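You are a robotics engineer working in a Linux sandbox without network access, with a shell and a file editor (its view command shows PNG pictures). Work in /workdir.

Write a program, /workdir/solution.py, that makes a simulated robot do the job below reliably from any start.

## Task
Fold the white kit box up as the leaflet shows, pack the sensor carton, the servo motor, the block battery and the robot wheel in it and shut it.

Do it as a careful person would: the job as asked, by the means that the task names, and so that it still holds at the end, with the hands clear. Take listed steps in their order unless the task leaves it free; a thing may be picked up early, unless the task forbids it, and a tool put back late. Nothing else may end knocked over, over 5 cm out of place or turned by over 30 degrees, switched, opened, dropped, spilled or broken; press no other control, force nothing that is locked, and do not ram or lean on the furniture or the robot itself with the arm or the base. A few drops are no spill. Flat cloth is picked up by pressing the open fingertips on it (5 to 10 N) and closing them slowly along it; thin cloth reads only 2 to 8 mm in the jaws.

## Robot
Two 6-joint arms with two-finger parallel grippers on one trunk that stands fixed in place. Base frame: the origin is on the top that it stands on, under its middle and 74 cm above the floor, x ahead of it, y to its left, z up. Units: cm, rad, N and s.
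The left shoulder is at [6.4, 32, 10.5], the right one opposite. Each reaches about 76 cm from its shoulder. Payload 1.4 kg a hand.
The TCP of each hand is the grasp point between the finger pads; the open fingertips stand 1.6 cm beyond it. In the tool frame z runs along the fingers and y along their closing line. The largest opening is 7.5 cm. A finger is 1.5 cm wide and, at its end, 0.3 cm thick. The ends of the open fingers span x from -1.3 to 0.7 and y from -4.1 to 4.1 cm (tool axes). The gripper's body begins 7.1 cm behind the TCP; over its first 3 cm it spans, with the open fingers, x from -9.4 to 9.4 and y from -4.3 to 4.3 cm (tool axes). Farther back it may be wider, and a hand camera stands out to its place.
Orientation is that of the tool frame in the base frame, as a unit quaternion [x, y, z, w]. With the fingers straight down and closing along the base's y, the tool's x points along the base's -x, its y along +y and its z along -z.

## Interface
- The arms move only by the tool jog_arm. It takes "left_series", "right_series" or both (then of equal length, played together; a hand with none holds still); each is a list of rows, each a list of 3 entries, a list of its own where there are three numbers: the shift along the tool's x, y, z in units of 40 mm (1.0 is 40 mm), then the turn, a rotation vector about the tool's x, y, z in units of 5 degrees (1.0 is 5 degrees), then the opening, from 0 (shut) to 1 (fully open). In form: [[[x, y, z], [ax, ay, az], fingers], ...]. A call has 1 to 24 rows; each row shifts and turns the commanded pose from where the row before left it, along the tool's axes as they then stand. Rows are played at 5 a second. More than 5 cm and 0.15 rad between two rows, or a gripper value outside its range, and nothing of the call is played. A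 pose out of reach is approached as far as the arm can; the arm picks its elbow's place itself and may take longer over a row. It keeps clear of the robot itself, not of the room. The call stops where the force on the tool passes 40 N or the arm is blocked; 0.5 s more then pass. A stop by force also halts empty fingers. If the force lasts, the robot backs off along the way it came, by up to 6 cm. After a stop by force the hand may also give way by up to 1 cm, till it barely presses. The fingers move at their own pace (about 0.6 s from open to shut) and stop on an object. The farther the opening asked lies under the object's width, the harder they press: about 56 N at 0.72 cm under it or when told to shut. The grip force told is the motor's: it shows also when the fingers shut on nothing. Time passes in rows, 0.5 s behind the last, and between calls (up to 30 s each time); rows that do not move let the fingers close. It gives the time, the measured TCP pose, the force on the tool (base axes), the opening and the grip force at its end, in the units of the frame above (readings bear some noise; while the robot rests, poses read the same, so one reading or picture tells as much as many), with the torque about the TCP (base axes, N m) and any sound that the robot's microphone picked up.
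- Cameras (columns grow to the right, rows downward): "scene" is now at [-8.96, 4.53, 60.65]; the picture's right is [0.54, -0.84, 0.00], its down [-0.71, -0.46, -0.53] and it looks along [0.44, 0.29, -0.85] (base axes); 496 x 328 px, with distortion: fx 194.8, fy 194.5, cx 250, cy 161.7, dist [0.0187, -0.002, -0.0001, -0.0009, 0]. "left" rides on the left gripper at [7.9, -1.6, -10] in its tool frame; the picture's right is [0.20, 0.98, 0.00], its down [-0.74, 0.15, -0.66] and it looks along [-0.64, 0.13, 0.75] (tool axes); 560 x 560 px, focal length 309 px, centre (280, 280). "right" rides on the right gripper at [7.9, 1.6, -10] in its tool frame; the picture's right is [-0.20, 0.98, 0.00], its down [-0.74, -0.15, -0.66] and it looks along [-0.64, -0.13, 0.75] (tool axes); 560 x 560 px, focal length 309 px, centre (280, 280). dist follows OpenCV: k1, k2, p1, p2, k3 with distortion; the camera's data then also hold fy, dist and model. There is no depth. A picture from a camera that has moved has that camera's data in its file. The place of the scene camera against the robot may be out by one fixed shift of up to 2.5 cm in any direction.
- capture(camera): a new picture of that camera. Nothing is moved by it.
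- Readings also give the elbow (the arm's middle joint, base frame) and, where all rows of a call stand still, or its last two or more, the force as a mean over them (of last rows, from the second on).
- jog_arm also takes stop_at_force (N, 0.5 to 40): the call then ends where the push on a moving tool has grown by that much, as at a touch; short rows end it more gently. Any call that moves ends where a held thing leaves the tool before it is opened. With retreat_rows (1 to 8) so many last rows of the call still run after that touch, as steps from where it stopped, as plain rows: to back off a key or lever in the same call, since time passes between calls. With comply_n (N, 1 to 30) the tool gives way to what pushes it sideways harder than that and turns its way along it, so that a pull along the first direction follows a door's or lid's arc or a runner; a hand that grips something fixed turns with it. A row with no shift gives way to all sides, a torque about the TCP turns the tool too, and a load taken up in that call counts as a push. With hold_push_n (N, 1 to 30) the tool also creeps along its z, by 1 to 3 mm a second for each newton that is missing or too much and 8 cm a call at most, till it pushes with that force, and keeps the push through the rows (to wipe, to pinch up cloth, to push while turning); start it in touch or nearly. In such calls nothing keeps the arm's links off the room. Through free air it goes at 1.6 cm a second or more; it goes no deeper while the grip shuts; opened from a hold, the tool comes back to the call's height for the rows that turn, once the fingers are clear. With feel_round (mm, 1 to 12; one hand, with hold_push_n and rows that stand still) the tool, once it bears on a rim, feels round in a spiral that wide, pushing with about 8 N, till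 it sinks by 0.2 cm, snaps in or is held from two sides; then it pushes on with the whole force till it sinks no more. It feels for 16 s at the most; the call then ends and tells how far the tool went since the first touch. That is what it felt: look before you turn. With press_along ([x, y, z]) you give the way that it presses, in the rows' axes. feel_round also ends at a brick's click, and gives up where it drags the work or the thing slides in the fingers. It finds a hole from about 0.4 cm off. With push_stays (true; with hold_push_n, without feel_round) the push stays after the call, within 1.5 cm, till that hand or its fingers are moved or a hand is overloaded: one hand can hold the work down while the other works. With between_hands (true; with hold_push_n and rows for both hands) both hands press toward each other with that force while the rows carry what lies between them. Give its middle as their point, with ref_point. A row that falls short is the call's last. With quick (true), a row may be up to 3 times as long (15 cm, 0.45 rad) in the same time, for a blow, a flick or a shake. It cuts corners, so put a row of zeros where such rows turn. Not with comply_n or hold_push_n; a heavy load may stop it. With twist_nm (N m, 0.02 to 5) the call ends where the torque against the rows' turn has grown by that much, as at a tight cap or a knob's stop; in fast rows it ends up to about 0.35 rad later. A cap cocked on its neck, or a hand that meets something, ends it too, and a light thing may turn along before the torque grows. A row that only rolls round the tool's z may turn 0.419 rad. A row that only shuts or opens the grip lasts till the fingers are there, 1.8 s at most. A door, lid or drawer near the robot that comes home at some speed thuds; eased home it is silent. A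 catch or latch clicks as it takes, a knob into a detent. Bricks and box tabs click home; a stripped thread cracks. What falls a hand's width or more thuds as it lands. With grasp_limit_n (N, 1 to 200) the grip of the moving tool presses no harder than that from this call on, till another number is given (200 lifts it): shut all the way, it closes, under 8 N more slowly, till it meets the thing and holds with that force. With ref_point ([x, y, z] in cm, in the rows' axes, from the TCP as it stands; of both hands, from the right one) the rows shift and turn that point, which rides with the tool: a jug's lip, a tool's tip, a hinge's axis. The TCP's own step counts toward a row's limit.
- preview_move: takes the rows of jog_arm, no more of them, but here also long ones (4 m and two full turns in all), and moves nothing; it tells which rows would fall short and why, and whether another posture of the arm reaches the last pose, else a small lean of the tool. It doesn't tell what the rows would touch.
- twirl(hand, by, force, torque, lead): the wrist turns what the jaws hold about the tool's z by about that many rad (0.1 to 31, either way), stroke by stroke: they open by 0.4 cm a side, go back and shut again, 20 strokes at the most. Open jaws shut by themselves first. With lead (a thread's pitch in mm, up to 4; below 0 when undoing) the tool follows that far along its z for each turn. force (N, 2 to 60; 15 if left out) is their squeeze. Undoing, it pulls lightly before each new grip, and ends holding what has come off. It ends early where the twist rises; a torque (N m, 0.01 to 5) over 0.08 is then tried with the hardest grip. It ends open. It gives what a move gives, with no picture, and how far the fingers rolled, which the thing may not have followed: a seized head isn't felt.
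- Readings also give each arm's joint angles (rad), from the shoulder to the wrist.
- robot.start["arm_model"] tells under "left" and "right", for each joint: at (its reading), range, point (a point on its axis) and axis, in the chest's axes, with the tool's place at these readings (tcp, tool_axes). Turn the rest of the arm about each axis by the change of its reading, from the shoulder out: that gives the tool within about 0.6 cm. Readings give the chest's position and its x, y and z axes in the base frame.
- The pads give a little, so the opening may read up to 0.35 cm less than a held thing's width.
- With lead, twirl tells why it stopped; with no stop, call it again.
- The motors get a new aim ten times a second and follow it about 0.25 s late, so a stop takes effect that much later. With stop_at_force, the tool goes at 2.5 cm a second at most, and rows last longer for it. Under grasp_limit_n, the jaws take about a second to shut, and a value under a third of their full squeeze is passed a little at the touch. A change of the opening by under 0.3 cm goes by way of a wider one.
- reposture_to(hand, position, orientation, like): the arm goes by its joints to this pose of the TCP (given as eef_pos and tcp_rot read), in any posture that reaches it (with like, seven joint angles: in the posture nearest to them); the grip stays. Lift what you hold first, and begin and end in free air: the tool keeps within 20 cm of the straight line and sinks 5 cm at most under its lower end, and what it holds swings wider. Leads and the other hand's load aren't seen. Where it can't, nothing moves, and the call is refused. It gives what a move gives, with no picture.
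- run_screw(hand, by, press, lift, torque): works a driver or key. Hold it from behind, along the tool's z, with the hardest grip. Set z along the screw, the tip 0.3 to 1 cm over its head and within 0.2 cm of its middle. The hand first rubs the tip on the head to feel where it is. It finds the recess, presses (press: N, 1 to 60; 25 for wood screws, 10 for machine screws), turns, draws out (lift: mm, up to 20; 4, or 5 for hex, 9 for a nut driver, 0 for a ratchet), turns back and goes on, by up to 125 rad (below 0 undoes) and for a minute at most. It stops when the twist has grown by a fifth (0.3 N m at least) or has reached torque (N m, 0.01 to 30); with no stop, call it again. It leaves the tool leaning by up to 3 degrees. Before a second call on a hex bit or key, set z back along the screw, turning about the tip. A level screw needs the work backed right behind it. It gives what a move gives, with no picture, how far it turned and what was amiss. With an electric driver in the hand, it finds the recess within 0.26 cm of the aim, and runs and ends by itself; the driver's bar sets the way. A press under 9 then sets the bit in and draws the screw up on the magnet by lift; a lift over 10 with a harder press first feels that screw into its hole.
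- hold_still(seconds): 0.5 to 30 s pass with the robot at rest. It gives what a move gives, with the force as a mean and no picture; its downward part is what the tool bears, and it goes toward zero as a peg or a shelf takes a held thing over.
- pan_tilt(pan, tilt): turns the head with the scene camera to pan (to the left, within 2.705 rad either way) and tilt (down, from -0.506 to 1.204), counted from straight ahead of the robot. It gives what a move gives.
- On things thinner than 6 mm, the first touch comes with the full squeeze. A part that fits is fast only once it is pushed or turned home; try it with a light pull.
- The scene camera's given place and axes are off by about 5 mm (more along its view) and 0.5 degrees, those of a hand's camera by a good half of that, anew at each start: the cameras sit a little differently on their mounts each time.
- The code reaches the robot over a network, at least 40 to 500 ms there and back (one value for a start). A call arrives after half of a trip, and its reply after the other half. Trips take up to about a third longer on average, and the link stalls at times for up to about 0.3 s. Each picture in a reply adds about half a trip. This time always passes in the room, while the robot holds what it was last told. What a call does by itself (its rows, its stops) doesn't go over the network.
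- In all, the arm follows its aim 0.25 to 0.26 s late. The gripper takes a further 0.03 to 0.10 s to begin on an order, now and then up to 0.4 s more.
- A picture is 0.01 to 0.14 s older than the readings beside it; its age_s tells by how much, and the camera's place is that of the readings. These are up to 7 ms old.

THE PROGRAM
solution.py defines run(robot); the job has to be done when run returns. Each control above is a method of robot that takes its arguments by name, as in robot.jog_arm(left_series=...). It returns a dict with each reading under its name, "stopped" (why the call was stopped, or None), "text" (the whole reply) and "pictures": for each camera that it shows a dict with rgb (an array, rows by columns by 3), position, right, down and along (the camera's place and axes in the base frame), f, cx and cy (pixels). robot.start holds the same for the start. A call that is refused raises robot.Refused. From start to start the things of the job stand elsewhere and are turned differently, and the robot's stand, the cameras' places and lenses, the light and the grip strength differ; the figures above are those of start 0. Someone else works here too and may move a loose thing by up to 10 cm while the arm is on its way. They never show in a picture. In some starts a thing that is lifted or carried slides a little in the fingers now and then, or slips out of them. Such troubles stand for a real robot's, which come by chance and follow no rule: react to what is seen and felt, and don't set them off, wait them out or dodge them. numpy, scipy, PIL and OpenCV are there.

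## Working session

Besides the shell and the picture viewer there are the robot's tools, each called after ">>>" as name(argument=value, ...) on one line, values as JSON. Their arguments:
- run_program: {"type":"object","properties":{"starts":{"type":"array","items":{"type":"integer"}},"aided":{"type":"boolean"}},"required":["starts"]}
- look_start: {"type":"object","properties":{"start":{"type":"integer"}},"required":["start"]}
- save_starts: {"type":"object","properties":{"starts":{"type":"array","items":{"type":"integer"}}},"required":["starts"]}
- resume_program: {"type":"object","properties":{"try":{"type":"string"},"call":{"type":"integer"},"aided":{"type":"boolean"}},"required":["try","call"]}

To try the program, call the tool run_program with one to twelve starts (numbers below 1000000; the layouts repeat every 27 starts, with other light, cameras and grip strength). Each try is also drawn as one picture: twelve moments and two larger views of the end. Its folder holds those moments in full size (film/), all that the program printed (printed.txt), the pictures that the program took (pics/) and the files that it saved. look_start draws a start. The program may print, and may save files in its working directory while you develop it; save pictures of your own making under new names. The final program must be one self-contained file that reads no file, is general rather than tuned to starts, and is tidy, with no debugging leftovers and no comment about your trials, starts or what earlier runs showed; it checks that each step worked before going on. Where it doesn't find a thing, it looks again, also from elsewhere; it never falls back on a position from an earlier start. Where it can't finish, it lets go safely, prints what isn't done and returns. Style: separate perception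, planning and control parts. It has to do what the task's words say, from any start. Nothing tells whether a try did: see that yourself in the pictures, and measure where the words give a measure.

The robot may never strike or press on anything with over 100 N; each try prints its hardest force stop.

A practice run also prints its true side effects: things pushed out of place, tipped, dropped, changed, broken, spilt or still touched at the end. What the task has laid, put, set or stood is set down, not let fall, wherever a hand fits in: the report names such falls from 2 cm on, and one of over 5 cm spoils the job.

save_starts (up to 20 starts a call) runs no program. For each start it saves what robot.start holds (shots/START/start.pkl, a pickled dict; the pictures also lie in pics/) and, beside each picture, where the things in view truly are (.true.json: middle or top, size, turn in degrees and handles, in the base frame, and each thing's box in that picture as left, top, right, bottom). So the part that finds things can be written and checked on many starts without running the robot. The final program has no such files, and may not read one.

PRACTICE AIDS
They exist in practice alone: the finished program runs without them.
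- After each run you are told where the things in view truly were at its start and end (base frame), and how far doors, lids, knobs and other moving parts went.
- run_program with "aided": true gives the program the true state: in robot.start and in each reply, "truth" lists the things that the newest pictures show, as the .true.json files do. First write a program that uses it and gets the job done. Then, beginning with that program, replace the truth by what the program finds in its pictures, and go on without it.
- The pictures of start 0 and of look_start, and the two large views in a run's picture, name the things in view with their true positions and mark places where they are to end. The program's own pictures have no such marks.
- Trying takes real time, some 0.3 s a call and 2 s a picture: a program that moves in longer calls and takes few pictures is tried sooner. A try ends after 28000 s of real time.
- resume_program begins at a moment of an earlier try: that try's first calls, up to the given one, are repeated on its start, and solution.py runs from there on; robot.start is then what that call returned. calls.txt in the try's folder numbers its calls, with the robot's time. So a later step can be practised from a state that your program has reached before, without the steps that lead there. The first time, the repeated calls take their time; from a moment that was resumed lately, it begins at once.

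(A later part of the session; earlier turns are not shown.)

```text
truly, at the end (base frame, cm): white kit box middle [25.8, -7.7, 0.2], turned -37.0 degrees; white kit box inside top [25.9, -7.5, 0.3], turned -37.0 degrees; kit tray middle [25.3, 17.2, 0.6], turned -157.0 degrees; white kit box right side middle [32.3, -12.6, 2.5], turned to 89.7 degrees (shut 90.0, open 0.0); white kit box wall top middle [21.9, -12.7, 4.9], turned to 81.5 degrees (shut 90.0, open 0.0); white kit box front wall middle [21.7, -13.0, 2.5], turned to 89.4 degrees (shut 90.0, open 0.0); white kit box inner wall middle [22.1, -12.4, 2.6], turned to 97.5 degrees (shut 90.0, open 0.0); white kit box lid flap middle [22.4, -12.1, 2.7], turned to 86.1 degrees (shut 90.0, open 0.0); white kit box lid middle [26.2, -7.1, 4.7], turned to 93.6 degrees (shut 90.0, open 0.0); white kit box back wall middle [29.9, -2.3, 2.5], turned to 87.4 degrees (shut 90.0, open 0.0); white kit box left lid wing middle [20.2, -2.9, 3.0], turned to 102.0 degrees (shut 90.0, open 0.0); white kit box left back ear middle [25.2, 0.7, 2.5], turned to 89.4 degrees (shut 90.0, open 0.0); white kit box left side middle [19.3, -2.7, 2.5], turned to 89.8 degrees (shut 90.0, open 0.0)
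truly, parts that move: white kit box left front ear turns from 90 (shut) to 0 (open) degrees: -0 at the start, -3.3 to 172 on the way, 89.6 at the end; white kit box left side turns from 90 (shut) to 0 (open) degrees: -0 at the start, -0 to 136.5 on the way, 89.8 at the end; white kit box inner wall turns from 90 (shut) to 0 (open) degrees: 0 at the start, -0.5 to 125.5 on the way, 97.5 at the end; white kit box wall top turns from 90 (shut) to 0 (open) degrees: -0 at the start, -0.2 to 83.8 on the way, 81.5 at the end; white kit box front wall turns from 90 (shut) to 0 (open) degrees: -0 at the start, -0.2 to 92.8 on the way, 89.4 at the end; white kit box left back ear turns from 90 (shut) to 0 (open) degrees: 0 at the start, -3.3 to 172 on the way, 89.4 at the end; white kit box right front ear turns from 90 (shut) to 0 (open) degrees: -0 at the start, -0.2 to 172 on the way, 90.3 at the end; white kit box back wall turns from 90 (shut) to 0 (open) degrees: -0 at the start, -0.5 to 90.5 on the way, 87.4 at the end

start 163: the program ran to its end; ended at 1189 s after 658 calls; force stops 1, the hardest at 40 N; side effects: none; picture: runs/055_start163/film.png
truly, at the start (base frame, cm): white kit box middle [24.1, 22.6, 0.2], turned 145.0 degrees; sensor carton middle [25.9, 61.3, 1.3], turned -22.0 degrees; white kit box inside top [24.0, 22.5, 0.3], turned 145.0 degrees; servo motor middle [22.2, 53.4, 1.4], turned -31.0 degrees; block battery middle [14.2, 57.2, 1.3], turned -20.0 degrees; robot wheel middle [17.9, 64.9, 1.3], turned -26.0 degrees; white kit box left front ear middle [38.0, 24.2, 0.2], turned to -0.0 degrees (shut 90.0, open 0.0); white kit box inner wall middle [32.4, 34.4, 0.2], turned to 0.0 degrees (shut 90.0, open 0.0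); white kit box wall top middle [30.8, 32.2, 0.2], turned to -0.0 degrees (shut 90.0, open 0.0); white kit box front wall middle [29.3, 30.0, 0.2], turned to -0.0 degrees (shut 90.0, open 0.0); white kit box left side middle [32.8, 16.6, 0.2], turned to -0.0 degrees (shut 90.0, open 0.0); white kit box right front ear middle [20.8, 36.2, 0.2], turned to -0.0 degrees (shut 90.0, open 0.0); white kit box left back ear middle [27.6, 9.3, 0.2], turned to 0.0 degrees (shut 90.0, open 0.0); white kit box right side middle [15.5, 28.6, 0.2], turned to -0.0 degrees (shut 90.0, open 0.0); white kit box back wall middle [19.0, 15.2, 0.2], turned to -0.0 degrees (shut 90.0, open 0.0); white kit box right back ear middle [10.4, 21.3, 0.2], turned to 0.0 degrees (shut 90.0, open 0.0)
truly, at the end (base frame, cm): white kit box middle [26.3, -11.9, 0.2], turned 30.0 degrees; white kit box inside top [26.3, -11.8, 0.3], turned 30.0 degrees; white kit box wall top middle [29.5, -17.4, 4.9], turned to 85.5 degrees (shut 90.0, open 0.0); white kit box front wall middle [29.7, -17.7, 2.5], turned to 89.4 degrees (shut 90.0, open 0.0); white kit box inner wall middle [29.3, -17.1, 2.6], turned to 93.6 degrees (shut 90.0, open 0.0); white kit box lid flap middle [29.1, -16.7, 2.4], turned to 84.6 degrees (shut 90.0, open 0.0); white kit box lid middle [26.0, -11.3, 4.6], turned to 95.1 degrees (shut 90.0, open 0.0); white kit box left side middle [19.3, -16.0, 2.5], turned to 89.7 degrees (shut 90.0, open 0.0); white kit box right lid wing middle [32.5, -7.8, 2.8], turned to 102.2 degrees (shut 90.0, open 0.0); white kit box right side middle [33.4, -7.9, 2.5], turned to 89.8 degrees (shut 90.0, open 0.0); white kit box back wall middle [23.0, -6.0, 2.5], turned to 87.5 degrees (shut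 90.0, open 0.0); kit tray middle [20.1, 59.3, 0.6], turned -26.0 degrees
truly, parts that move: white kit box left front ear turns from 90 (shut) to 0 (open) degrees: -0 at the start, -0.9 to 172 on the way, 90.1 at the end; white kit box inner wall turns from 90 (shut) to 0 (open) degrees: 0 at the start, -0.1 to 125.5 on the way, 93.6 at the end; white kit box wall top turns from 90 (shut) to 0 (open) degrees: -0 at the start, -0 to 87.5 on the way, 85.5 at the end; white kit box front wall turns from 90 (shut) to 0 (open) degrees: -0 at the start, -0.2 to 92.6 on the way, 89.4 at the end; white kit box left side turns from 90 (shut) to 0 (open) degrees: -0 at the start, -0 to 134.7 on the way, 89.7 at the end; white kit box right front ear turns from 90 (shut) to 0 (open) degrees: -0 at the start, -7.5 to 172 on the way, 89.6 at the end; white kit box left back ear turns from 90 (shut) to 0 (open) degrees: 0 at the start, -0.8 to 172 on the way, 89.4 at the end; white kit box right side turns from 90 (shut) to 0 (open) degrees: -0 at the start, -0 to 138.1 on the way, 89.8 at the end

start 175: the program ran to its end; ended at 1444 s after 807 calls; force stops 1, the hardest at 40 N; side effects: none; picture: runs/055_start175/film.png
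truly, at the start (base frame, cm): white kit box middle [24.9, 15.0, 0.2], turned 58.0 degrees; sensor carton middle [19.0, 45.7, 1.3], turned 175.0 degrees; white kit box inside top [24.7, 15.1, 0.3], turned 58.0 degrees; servo motor middle [20.3, 54.4, 1.4], turned 166.0 degrees; block battery middle [29.1, 53.1, 1.3], turned 177.0 degrees; robot wheel middle [27.7, 44.6, 1.3], turned 171.0 degrees; kit tray middle [24.0, 49.4, 0.6], turned 171.0 degrees; white kit box right lid wing middle [14.7, 32.4, 0.2], turned to 0.0 degrees (shut 90.0, open 0.0); white kit box right back ear middle [22.8, 28.6, 0.2], turned to 0.0 degrees (shut 90.0, open 0.0); white kit box lid flap middle [3.2, 28.5, 0.2], turned to 0.0 degrees (shut 90.0, open 0.0); white kit box lid middle [10.0, 24.2, 0.2], turned to -0.0 degrees (shut 90.0, open 0.0); white kit box left front ear middle [27.2, 1.2, 0.2], turned to -0.0 degrees (shut 90.0, open 0.0); white kit box right side middle [30.4, 23.9, 0.2], turned to -0.0 degrees (shut 90.0, open 0.0); white kit box back wall middle [17.2, 19.7, 0.2], turned to -0.0 degrees (shut 90.0, open 0.0); white kit box inner wall middle [37.1, 7.4, 0.2], turned to 0.0 degrees (shut 90.0, open 0.0); white kit box wall top middle [34.8, 8.8, 0.2], turned to -0.0 degrees (shut 90.0, open 0.0)
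truly, at the end (base frame, cm): white kit box middle [21.2, 9.2, 0.2], turned 48.0 degrees; sensor carton middle [21.4, 4.7, 1.2], turned 40.0 degrees; white kit box inside top [21.1, 9.3, 0.3], turned 48.0 degrees; servo motor middle [17.9, 9.1, 1.3], turned 39.0 degrees; block battery middle [26.6, 8.6, 1.2], turned 49.0 degrees; robot wheel middle [23.0, 13.2, 1.2], turned -123.0 degrees; white kit box right lid wing middle [15.9, 24.0, 8.8], turned to 102.0 degrees (shut 90.0, open 0.0); white kit box right side middle [26.7, 15.2, 2.5], turned to 90.4 degrees (shut 90.0, open 0.0); white kit box right back ear middle [20.1, 17.6, 2.5], turned to 87.1 degrees (shut 90.0, open 0.0); kit tray middle [24.1, 49.4, 0.6], turned 171.0 degrees; white kit box lid flap middle [6.9, 22.3, 13.3], turned to 49.3 degrees (shut 90.0, open 0.0); white kit box lid middle [10.3, 19.2, 7.4], turned to -0.6 degrees (shut 90.0, open 0.0); white kit box back wall middle [15.0, 14.9, 1.7], turned to 42.0 degrees (shut 90.0, open 0.0); white kit box wall top middle [25.9, 4.9, 4.9], turned to 75.0 degrees (shut 90.0, open 0.0); white kit box inner wall middle [25.6, 5.2, 2.7], turned to 103.8 degrees (shut 90.0, open 0.0); white kit box front wall middle [26.1, 4.7, 2.5], turned to 89.6 degrees (shut 90.0, open 0.0)
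truly, parts that move: white kit box right lid wing turns from 90 (shut) to 0 (open) degrees: 0 at the start, 0 to 172 on the way, 102 at the end; white kit box right back ear turns from 90 (shut) to 0 (open) degrees: 0 at the start, -4.1 to 172 on the way, 87.1 at the end; white kit box lid flap turns from 90 (shut) to 0 (open) degrees: 0 at the start, 0 to 97.6 on the way, 49.3 at the end; white kit box lid turns from 90 (shut) to 0 (open) degrees: -0 at the start, -1.1 to 14.5 on the way, -0.6 at the end; white kit box left front ear turns from 90 (shut) to 0 (open) degrees: -0 at the start, -3.2 to 172 on the way, 89.6 at the end; white kit box right side turns from 90 (shut) to 0 (open) degrees: -0 at the start, -0 to 136.5 on the way, 90.4 at the end; white kit box back wall turns from 90 (shut) to 0 (open) degrees: -0 at the start, -0.8 to 90.6 on the way, 42 at the end; white kit box inner wall turns from 90 (shut) to 0 (open) degrees: 0 at the start, 0 to 125.4 on the way, 103.8 at the end
```

```bash
cd /workdir; ls runs | tail -15; cat tools/o.sh; wc -l src/*.py
```

```text
054_start154
054_start157
054_start158
055_start163
055_start174
055_start175
055_start176
055_start177
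055_start179
055_start181
055_start182
055_start184
055_start185
055_start186
055_start188
#!/bin/bash
# o.sh RUN START [from] [to] [grep -v pattern]
grep -vE "^steer|look . True|^touch|^gripped${5:+|$5}" runs/$1_start$2/out.txt | sed -E 's/ +/ /g; s/\. /  /g; s/ +/ /g; s/ t0$//; s/\[ /[/g; s/, 0\.[12]\]/]/; s/ w-?0\.0[0-9]//; s/, approached as far as the arm can//' | cut -c1-150 | awk -v a=${3:-0} -v b=${4:-99999} '{ if (match($0,/ t[0-9]+( |$)/)) { x=substr($0,RSTART+2,RLENGTH-2)+0; if (x>t) t=x } if (t>=a && t<=b) print }'
   234 src/a_geometry.py
   464 src/b_track.py
   234 src/b_zscene.py
   239 src/c_plan.py
   692 src/c_shapes.py
   310 src/c_zplanner.py
   169 src/d_control.py
   775 src/e_job.py
     4 src/f_run.py
  3121 total
```

```bash
cd /workdir; tools/o.sh 055 184 | cut -c1-220 | tail -120
```

```text
room [38 42 78 44.] box [23.88 -17.92 0.23] 0.74 tray [22.89 8.71] 0.89 leaflet [-23.34 -11.61] 0.41 t0 
== EdgeLift ('side', 1) t71 box [23.5, -18.4] 90.0
ready t78 [1.5 r 1 0 0] 
lifted t88 [-0.4 8.6 1.1] F[0 -5 -17.] w5.15 [-0.5 10.9 2.2] [-0.3 6.3 -0 ] g0 S+=14 box [23.5, -19.0] 90.0
left t92 [2.6 12.3 11 ] F[-0 -1 2.] box [23.5, -19.3] 90.0
== Overbend ('side', 1) t92 
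ready t104 [1.8 l 0 28 0] hold [4 0.] lean 30 
held t138 [-0.7 6.1 2.2] F[0 -5 -4.] S+=135
left t142 [1.5 15.4 10.9] F[1 1 2.] S+=80
== EdgeLift ('side', -1) t142 
ready t153 [1.0 r -1 -5 3.5] 
lifted t163 [3.7 -9.1 1.4] F[1 4 -18.] w5.77 [3.7 -6.5 0.1] [3.7 -11.7 2.8] g11 S-=41 box [23.6, -19.6] 90.0
left t167 [9.3 -12.6 11.1] F[-0 1 1.] S-=16 box [23.5, -19.4] 91.0
== move ('side', -1) t167 
goal [30 -22 140.01] 0.0 t167 
ready t184 [-0.0 r S+ 1 15] 
slid t201 [3.6 3.2 11.1] F[0 -1 1.] box [31.0, -22.0] -129.0 t0 est [29.7 -22.1 140.4]
== Overbend ('side', -1) t201 
ready t215 [2.2 l 0 28 -22] hold [-4 0.] lean 42 box [31.0, -22.0] -129.0
held t251 [-0.8 -6 2.5] F[-1 3 -2.] S-=132 box [30.9, -22.2] -129.0
left t256 [1.8 -5.9 14.1] F[1 0 3.] S-=80
== move inner wall t256 
goal [26 -26 320.02] 0.0 t256 
ready t274 [1.1 r S+ -1 -15] box [30.9, -22.1] -129.0
slid t293 [-2.5 -2.2 16.3] F[-2 -0 4.] box [27.4, -26.3] 50.0 t0 est [26 -26.3 320 ]
== EdgeLift inner wall t293 
ready t300 [0.7 r -1 0 -1.6] 
lifted t311 [11.7 -1.6 1.1] F[-7 -0 -16.] w5.15 [9.5 -1.5 -0.2] [13.9 -1.6 2.5] g4 WT=13 IW=29 box [26.9, -25.8] 50.0
left t315 [1.9 -4.6 9.8] F[-1 -0 3.] WT=1 IW=9 box [26.8, -25.7] 49.0
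== EdgeLift inner wall t315 
ready t321 [0.7 r -1 0 -1.6] 
lifted t331 [12.2 -1.6 0.9] F[-8 1 -16.] w5.08 [10 -1.5 -0.2] [14.5 -1.6 2 ] g3 WT=12 IW=33 box [26.7, -25.5] 49.0
left t335 [11.2 -2.2 14 ] F[-1 -0 3.] WT=1 IW=11 box [26.5, -25.2] 49.0
== EdgeLift inner wall t335 
ready t342 [0.5 r -1 5 -1.6] 
lifted t352 [12.1 -1.7 0.8] F[-7 -1 -17.] w5.14 [9.8 -1.6 -0.3] [14.4 -1.8 2 ] g9 WT=9 IW=41 box [26.6, -25.2] 48.0
left t357 [8.1 -4 8.9] F[-1 1 2.] WT=1 IW=15 box [26.4, -24.9] 48.0
== EarFold ('front ear', 1) t357 
ready t378 [1.1 r 15 [-10 15.]] hold [-9 4.] lean 42 box [26.4, -25.0] 48.0
bent t382 [2.2 7.5 1.1] F[0 1 -0.] S+=73 fe+=171
left t388 [8.7 7.9 17.2] F[-0 -0 1.] fe+=87
== EarFold ('front ear', -1) t388 
ready t406 [2.4 r 0 [5 0.]] hold [-9 0.] lean 30 
bent t411 [1.7 -7.6 1.1] F[0 -1 -1.] fe-=172 S-=71
left t416 [1.3 -1.8 12.5] F[1 0 5.] fe-=89
== move ('back ear', 1) t416 
goal [24 -14 180.01] 0.0 t416 
ready t435 [1.1 r S+ -1 -15] box [26.4, -25.1] 48.0
slid t450 [-1.5 3.7 15.1] F[0 1 4.] S+=80 box [25.2, -14.3] -90.0 t0 est [23.8 -14.3 180.3]
== EarFold ('back ear', 1) t450 
ready t468 [2.1 r -15 [5 0.]] hold [9 0.] lean 30 
bent t473 [-1.7 7.4 1.1] F[-0 1 -0.] S+=70 be+=172 box [25.2, -14.4] -90.0
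left t479 [-8.9 5.6 11.3] F[1 -0 1.] be+=89
== EarFold ('back ear', -1) t479 
ready t500 [2.0 l 15 [5 15.]] hold [0 5.] lean 15 
bent t504 [-2 -7.3 0.8] F[1 -2 0.] S-=57 be-=172
left t510 [-7.7 -12.1 14.7] F[-0 0 1.] S-=65 be-=89
== Square ('side', 1) t510 
ready t522 [1.5 r S+ -1 0] 
left t532 [-0.9 4.3 11.2] F[0 0 2.] S+=81
== Square ('side', -1) t532 
ready t543 [1.5 l S- -1 0] 
left t554 [-2.1 -9.9 13.4] F[-0 -0 3.] S-=80
== move front wall t554 
goal [30 -22 140.01] 0.4 t554 
ready t584 [1.5 r S+ -1 0] 
slid t591 [-2.7 8.9 11.3] F[-0 0 3.] box [31.0, -21.9] -129.0 t0 est [29.5 -22 140.8]
== FrontRoll front wall t591 
ready t608 [0.8 l 1 -3.5 28 -15] hold [-4 0.] lean 30 box [31.0, -21.9] -129.0
 ! call 341 jog_arm row 2 (left hand): the held thing left the tool; the commanded p [[4.6, -5.8, 2.3], [0.7, -0.2]]
 ! call 343 jog_arm row 4 (left hand): the held thing left the tool; the commanded p [[-3.2, 4.0, -0.6], [1.7, 0.8]]
bent t632 [5.2 -3.5 1.5] F[2 -1 -1.] w2.24 FW=90 WT=33 IW=124 fe-=90 S+=87 fe+=90 S-=87 box [31.5, -22.6] -129.0
shut t634 [5.7 -3.4 1.7] F[1 -1 1.] w0.82 WT=56 IW=123
pinch (1, -3.5, -40) t643 [6.8 -3.8 1.9] F[-1 0 1.] w0.83 box [30.9, -21.6, 0.5] -129.0 t2
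top t650 [7.7 4.9 5.8] F[2 -1 -3.] WT=58 IW=121 box [31.0, -21.5, 0.4] -130.0 t2
eased t654 [6.2 -3.9 1.5] F[1 1 2.] w0.83 WT=69 IW=111 S+=88 S-=89 box [31.4, -21.3] -129.0
press t654 [7.1 4.7 4.9] F[-3 -0 -20.] 
 ! heard click, click
eased t658 [6.2 -3.9 1.5] F[1 1 2.] w0.83 WT=80 IW=101
press t658 [7 4.8 4.7] F[-3 -1 -26.] 
left t668 [2.2 -7.1 14.9] F[1 -0 2.] box [31.3, -21.3] -129.0
== EdgeLift ('wing', 1) t668 
ready t678 [1.1 r -1 5 0] 
 ! heard thud
lifted t689 [-19.3 8.4 -1.5] F[2 -8 -10.] w5.15 [-19.4 6.2 -2.7] [-19.1 10.7 -0.3] g6 box [70.2, -48.2, -69.2] -56.0 t179
 look r False 121 0.10 
 look r False 167 0.16 
refind [29.04 -7.73 93.48] 0.29 t698 
refind [29.24 -7.72 92.81] 0.29 t706 
 look r False 151 0.23 
 look l False 104 0.09 
refind [28.95 -7.65 94.7 ] 0.27 t720 
refind [29.18 -7.7 91.58] 0.29 t729 
 look l False 82 0.28 
 look l False 87 0.23 
refind [16.51 -3.51 101.88] 0.31 t741 
refind [28.6 -7.81 94.07] 0.29 t751 
 look l False 156 0.04 
Not done: fold the box up, pack the parts, shut the lid (the box does not show as it should).
end t766 est [29.9 -21.5 141.4]
```

```bash
cd /workdir; ls runs/055_start184 | head -20; ls runs/055_start184/film; grep -n "table\|edges" src/c_plan.py src/c_zplanner.py src/c_shapes.py src/e_job.py src/b_zscene.py | cut -c1-200 | head -80
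```

```text
calls.txt
film
film.png
log0.pkl
log1.pkl
out.txt
pics
printed.txt
solution.py
states.pkl
00_0s.png
01_21s.png
02_81s.png
03_140s.png
04_217s.png
05_339s.png
06_466s.png
07_588s.png
08_701s.png
09_723s.png
10_745s.png
11_767s.png
src/c_plan.py:97:    """The panels that stand off the table in any of these states of the box, each with its placement."""
src/c_plan.py:142:        self.estimate, self.solids, self.walls, self.table_edges = estimate, {}, [], []
src/c_plan.py:145:    def furnish(self, edges, kinds):
src/c_plan.py:146:        """Takes in the table's edges and what lies beyond each."""
src/c_plan.py:147:        self.table_edges, self.walls = edges, [edge - 0.5 * Z for edge, kind in zip(edges, kinds) if kind == 'wall']
src/c_plan.py:148:        for (a, b, c), kind in zip(edges, kinds):
src/c_plan.py:152:    def table_margin(self, points):
src/c_plan.py:153:        return np.min([points[..., :2] @ edge[:2] + edge[2] for edge in self.table_edges] + [0 * points[..., 0] + 50], 0)
src/c_plan.py:163:        """Room toward the table, the walls and the things that stand about; the first `low` balls may be on the table."""
src/c_zplanner.py:81:        ok = np.flatnonzero((margin > self.least) & (self.room.table_margin(self.estimate.origin + places @ self.estimate.heading.T) > 2.5))
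src/c_zplanner.py:116:        if any(self.room.table_margin(self.estimate.origin + self.estimate.heading @ point) < 1.5 for point in task.backed):
src/c_zplanner.py:237:    """The poses on the table to which the box can be slid from where it is, and the ways there."""
src/c_zplanner.py:249:        self.footing = room.table_margin(self.placed(PANELS['bottom'].outline @ np.eye(2, 3))).min(-1)
src/c_zplanner.py:292:        cost[~self.free | (self.room.table_margin(self.placed(np.array([0 * X] + backed))).min(1) < 2.5)] = np.inf
src/c_shapes.py:216:        edges = [self.edge(angle) for angle in np.arange(self.start, self.end + 1, 3)]
src/c_shapes.py:217:        tilts = [np.arctan2(e[1], e[0]) - np.arcsin(bite / np.linalg.norm(e)) for e in edges]
src/c_shapes.py:218:        spans = [e @ [np.cos(tilt), np.sin(tilt)] for e, tilt in zip(edges, tilts)]
src/c_shapes.py:230:    """Takes a panel that is off the table far past upright, so that it springs back to about upright.
src/c_shapes.py:391:    """Takes a standing wing between the fingers and lifts the lid by it, so far that it stays off the table.
src/e_job.py:47:        """Finds the table, the walls, the blank, the leaflet and the tray; where one does not show, again with the arms drawn in."""
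src/e_job.py:49:        edges = table_edges(views)
src/e_job.py:50:        self.room.furnish(edges, [beyond(edge, edges, views) for edge in edges])
src/e_job.py:53:            (box, box_shows), (tray, tray_shows) = find_box(views, self.angles, edges), find_tray(views, edges)
src/e_job.py:58:            leaflet, leaflet_shows = find_leaflet(views, edges, np.array([0 * X, *map(shoulder, HANDS), self.estimate.origin, tray * [1, 1, 0]]))
src/e_job.py:61:            self.note('room %s box %s %.2f tray %s %.2f leaflet %s %.2f' % (edges[:, 2].round(), box * [1, 1, 57.3], box_shows, tray[:2], tray_shows, leaflet.mean(0)[:2], leaflet_shows
src/e_job.py:73:        pose, shows = find_tray(views, self.room.table_edges, self.tray)
src/e_job.py:81:            found = [(*find_box(views, {**self.angles, **change}, self.room.table_edges, self.estimate.x[36:]), change) for change in changes]
src/e_job.py:180:        near = spot_part([view], name, self.room.table_edges)
src/e_job.py:189:        """Looks for these parts at these places, then all over the table, and then at these places from elsewhere."""
src/e_job.py:205:                look_at(spot_part(views, name, self.room.table_edges))
src/e_job.py:457:        except Blocked:  # the inner wall may give way so suddenly that a finger strikes the table
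src/e_job.py:666:        if part.packed(self.estimate.origin, self.estimate.heading) and np.linalg.norm(self.on_table(part.slot) - part.place) < 1.2:
src/e_job.py:684:    def on_table(self, spot):
src/e_job.py:698:            near = spot_part([view], part.name, self.room.table_edges)
src/b_zscene.py:4:# The table and what stands on it, as the head camera shows them
src/b_zscene.py:40:def table_edges(views):
src/b_zscene.py:41:    """The four edges of the table, each as a, b, c with a x + b y + c the distance inside it."""
src/b_zscene.py:63:def beyond(edge, edges, views):
src/b_zscene.py:64:    """Whether a 'wall', a 'bench' or the 'floor' lies beyond an edge of the table, told by parallax."""
src/b_zscene.py:66:    inside = grid[:, :2] @ edges[:, :2].T + edges[:, 2]
src/b_zscene.py:97:    """Points round the box where, seen from the eye, the table shows beside it, and the ways out there."""
src/b_zscene.py:131:def poses_on(edges, x, y, headings, margin, step=2.5):
src/b_zscene.py:133:    places = places[(places[:, :2] @ edges[:, :2].T + edges[:, 2]).min(1) > margin]
src/b_zscene.py:141:def find_box(views, angles, edges, near=None):
src/b_zscene.py:144:        poses, eye = poses_on(edges, (2, 50), (-45, 46), np.arange(0, 360, 7.5), 0), 60 * Z
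src/b_zscene.py:146:        poses = poses_on(edges, near[0] + np.array([-15, 16]), near[1] + np.array([-15, 16]), np.degrees(near[2]) + np.arange(-48, 49, 6), -5, 2.0)
src/b_zscene.py:151:def find_leaflet(views, edges, taken):
src/b_zscene.py:156:    poses = poses_on(edges, (-70, 90), (-90, 90), np.arange(0, 360, 7.5), 3, 3.0)
src/b_zscene.py:171:def find_tray(views, edges, near=None):
src/b_zscene.py:175:    return match_outline(views, images, *outline(block(TRAY_SIZE)[[1, 3, 7, 5]], 2.5), poses_on(edges, x, y, np.arange(0, 90, 10), 5))
src/b_zscene.py:192:def spot_part(views, name, edges):
src/b_zscene.py:193:    """Roughly where a part's colour shows on the table, or None."""
src/b_zscene.py:197:    share = np.nansum(layers, 0) / np.maximum(np.isfinite(layers).sum(0), 1) * ((grid[..., :2] @ edges[:, :2].T + edges[:, 2]).min(-1) > 2)
```

```bash
cd /workdir; tools/o.sh 055 175 900 | cut -c1-200 | tail -100
```

```text
ready t1029 [0.8 l 270 -15 90] 
taken t1031 [-54.9 33 0.7] F[-0 0 -2.] w4.55 
down t1044 [2 3.2 0.6] F[0 0 -5.] w4.55 box [24.8, -10.0] 28.0
== pack robot wheel t1047 box [24.8, -10.0] 28.0
see robot wheel [27.65 45.5 ] 58 0.87 t1054 
ready t1060 [0.6 l 30 0 240] 
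taken t1063 [-47.6 27.8 0.5] F[0 0 -2.] w4.66 
down t1080 [-2.8 3.1 0.3] F[-0 0 -4.] w4.66 box [24.8, -10.0] 28.0
see sensor carton [24.28 -13.07] 30 0.98 t1090 box [24.7, -9.5] 29.0
see servo motor [21.35 -8.16] 30 0.95 t1090 
see block battery [29.67 -11.33] 225 0.90 t1090 
see robot wheel [27.35 -5.3 ] 71 0.87 t1090 
== pack block battery t1090 
goal [26 0 300.02] 0.0 t1090 
ready t1102 [1.5 r S- -1 0] 
slid t1110 [0.8 -4.9 11.1] F[0 0 4.] box [25.2, -0.4] 28.0 t0 est [26.2 0.2 299 ]
== pack block battery t1110 
see block battery [30.02 -2.62] 225 0.89 t1115 
see block battery [30.95 -1.41] 41 0.93 t1117 
see block battery [29.77 -2.45] 223 0.94 t1122 
== pack block battery t1122 
see block battery [29.84 -2.22] 222 0.79 t1128 
ready t1134 [-0.2 r 180 -15 270] 
taken t1137 [5.1 2.7 4.8] F[-6 5 -23.] w1.24 box [25.2, -0.2] 28.0
BLOCKED the block battery is not between the fingers t1137 
see block battery [30.09 -2.1 ] 223 0.96 t1145 BW=42
== pack block battery t1145 
see block battery [29.89 -2.03] 223 0.76 t1150 
ready t1156 [-1.3 r 180 -15 270] box [25.2, -0.1] 28.0
taken t1159 [5.5 6 4.7] F[-5 0 -15.] w1.19 box [24.6, 0.3] 32.0
BLOCKED the block battery is not between the fingers t1159 
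see block battery [29.22 -1.44] 43 0.96 t1168 box [23.5, -0.1] 28.0
== pack block battery t1168 
see block battery [28.19 -2.02] 224 0.74 t1172 
ready t1178 [-0.1 r 0 -15 90] 
taken t1182 [4.6 6.4 4.7] F[-5 0 -16.] w1.21 WT=84 IW=95 box [22.7, 0.3] 33.0
BLOCKED the block battery is not between the fingers t1182 
see block battery [26.18 -2.36] 220 0.95 t1190 box [21.2, -0.1] 28.0
== pack block battery t1190 
see block battery [26.02 -2.27] 220 0.91 t1194 
ready t1200 [-0.2 r 180 -30 270] box [21.3, 0.3] 29.0
taken t1206 [4.1 1.9 0.7] F[-1 1 -2.] w3.48 IW=98 box [20.3, -0.2] 38.0
BLOCKED the block battery is not between the fingers t1206 
see block battery [26.8 -0.74] 40 0.97 t1214 WT=81 box [20.3, -0.2] 38.0
== pack block battery t1214 
see block battery [25.84 -1.31] 220 0.85 t1218 
ready t1224 [-0.6 r 0 -30 90] box [20.3, -0.1] 38.0
taken t1230 [4.6 2.6 0.6] F[-1 0 -1.] w3.57 box [19.9, 0.4] 38.0
BLOCKED the block battery is not between the fingers t1230 
see block battery [26.61 -0.21] 401 0.95 t1239 box [19.9, 0.4] 38.0
== pack block battery t1239 
see block battery [25.49 -0.81] 221 0.87 t1244 
ready t1250 [-1.4 r 0 -15 90] box [19.8, 0.5] 39.0
taken t1256 [4.8 2.5 0.8] F[-1 1 -3.] w3.55 be+=87 box [19.4, 0.9] 39.0
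BLOCKED the block battery is not between the fingers t1256 
see block battery [26.09 0.43] 400 0.93 t1265 box [19.4, 0.9] 39.0
== pack block battery t1265 
see block battery [25.94 0.65] 401 0.76 t1268 
ready t1275 [-1.4 r 0 -30 90] box [19.4, 1.0] 40.0
taken t1281 [4.3 3.8 0.7] F[-1 1 -2.] w3.45 IW=101 box [19.0, 1.5] 40.0
BLOCKED the block battery is not between the fingers t1281 
see block battery [25.26 1.05] 402 0.96 t1291 WT=78
== pack block battery t1291 
see block battery [24.46 0.5 ] 221 0.89 t1296 
ready t1303 [-2.1 r 0 -15 90] 
taken t1306 [5.6 2.6 4.6] F[-5 6 -23.] w1.29 box [19.0, 1.6] 40.0
BLOCKED the block battery is not between the fingers t1306 
see block battery [25.05 1.42] 402 0.94 t1316 box [18.9, 1.8] 41.0
== pack block battery t1316 
see block battery [25.31 1.6 ] 41 0.72 t1322 
ready t1328 [-2.5 r 0 -30 90] box [20.5, 3.5] 43.0
taken t1331 [5 7.1 4.9] F[-4 5 -16.] w1.23 box [20.5, 4.3] 45.0
BLOCKED the block battery is not between the fingers t1331 
see block battery [25.8 2.69] 41 0.96 t1341 box [19.4, 3.2] 40.0
== pack block battery t1341 
see block battery [24.97 2.2 ] 221 0.86 t1348 
ready t1354 [-3.0 r 0 -15 90] box [19.4, 3.3] 40.0
taken t1360 [4.4 2.7 0.8] F[-1 0 -3.] w3.47 IW=103 box [19.1, 3.7] 40.0
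BLOCKED the block battery is not between the fingers t1360 
see block battery [24.4 2.4] 222 0.92 t1370 WT=76
== pack block battery t1370 
see block battery [25.39 3.45] 402 0.71 t1376 
ready t1382 [-1.2 r 180 -30 270] box [20.8, 5.6] 43.0
taken t1385 [4.1 7 5.1] F[-4 5 -15.] w1.27 box [20.5, 6.8] 44.0
BLOCKED the block battery is not between the fingers t1385 
 ! call 771 jog_arm row 2 (right hand): the force on the tool passed its limit at 40 [[0.0, 0.0, -0.1], [-0.4, 0.1, 0.6]]
see block battery [25.68 5.75] 230 0.96 t1398 LID=-1
== pack block battery t1398 
see block battery [25.58 5.77] 229 0.77 t1402 
ready t1408 [-2.1 r 180 -15 270] 
taken t1411 [5.4 4 4.7] F[-4 3 -16.] w1.20 box [20.3, 7.1] 45.0
BLOCKED the block battery is not between the fingers t1411 
see block battery [25.47 6.13] 228 0.94 t1422 BW=40
== pack block battery t1422 
see block battery [26.29 7.03] 407 0.74 t1426 
ready t1432 [-2.4 r 180 -30 270] box [21.4, 8.5] 48.0
taken t1435 [5 5.7 4.8] F[-4 5 -15.] w1.18 BW=42 box [21.3, 9.4] 48.0
BLOCKED the block battery is not between the fingers t1435 
Not done: pack the parts, shut the lid (not all parts lie in the box).
end t1443 box [21.2, 9.2] 48.0 t0 est [21.8 9.7 319.3]
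```

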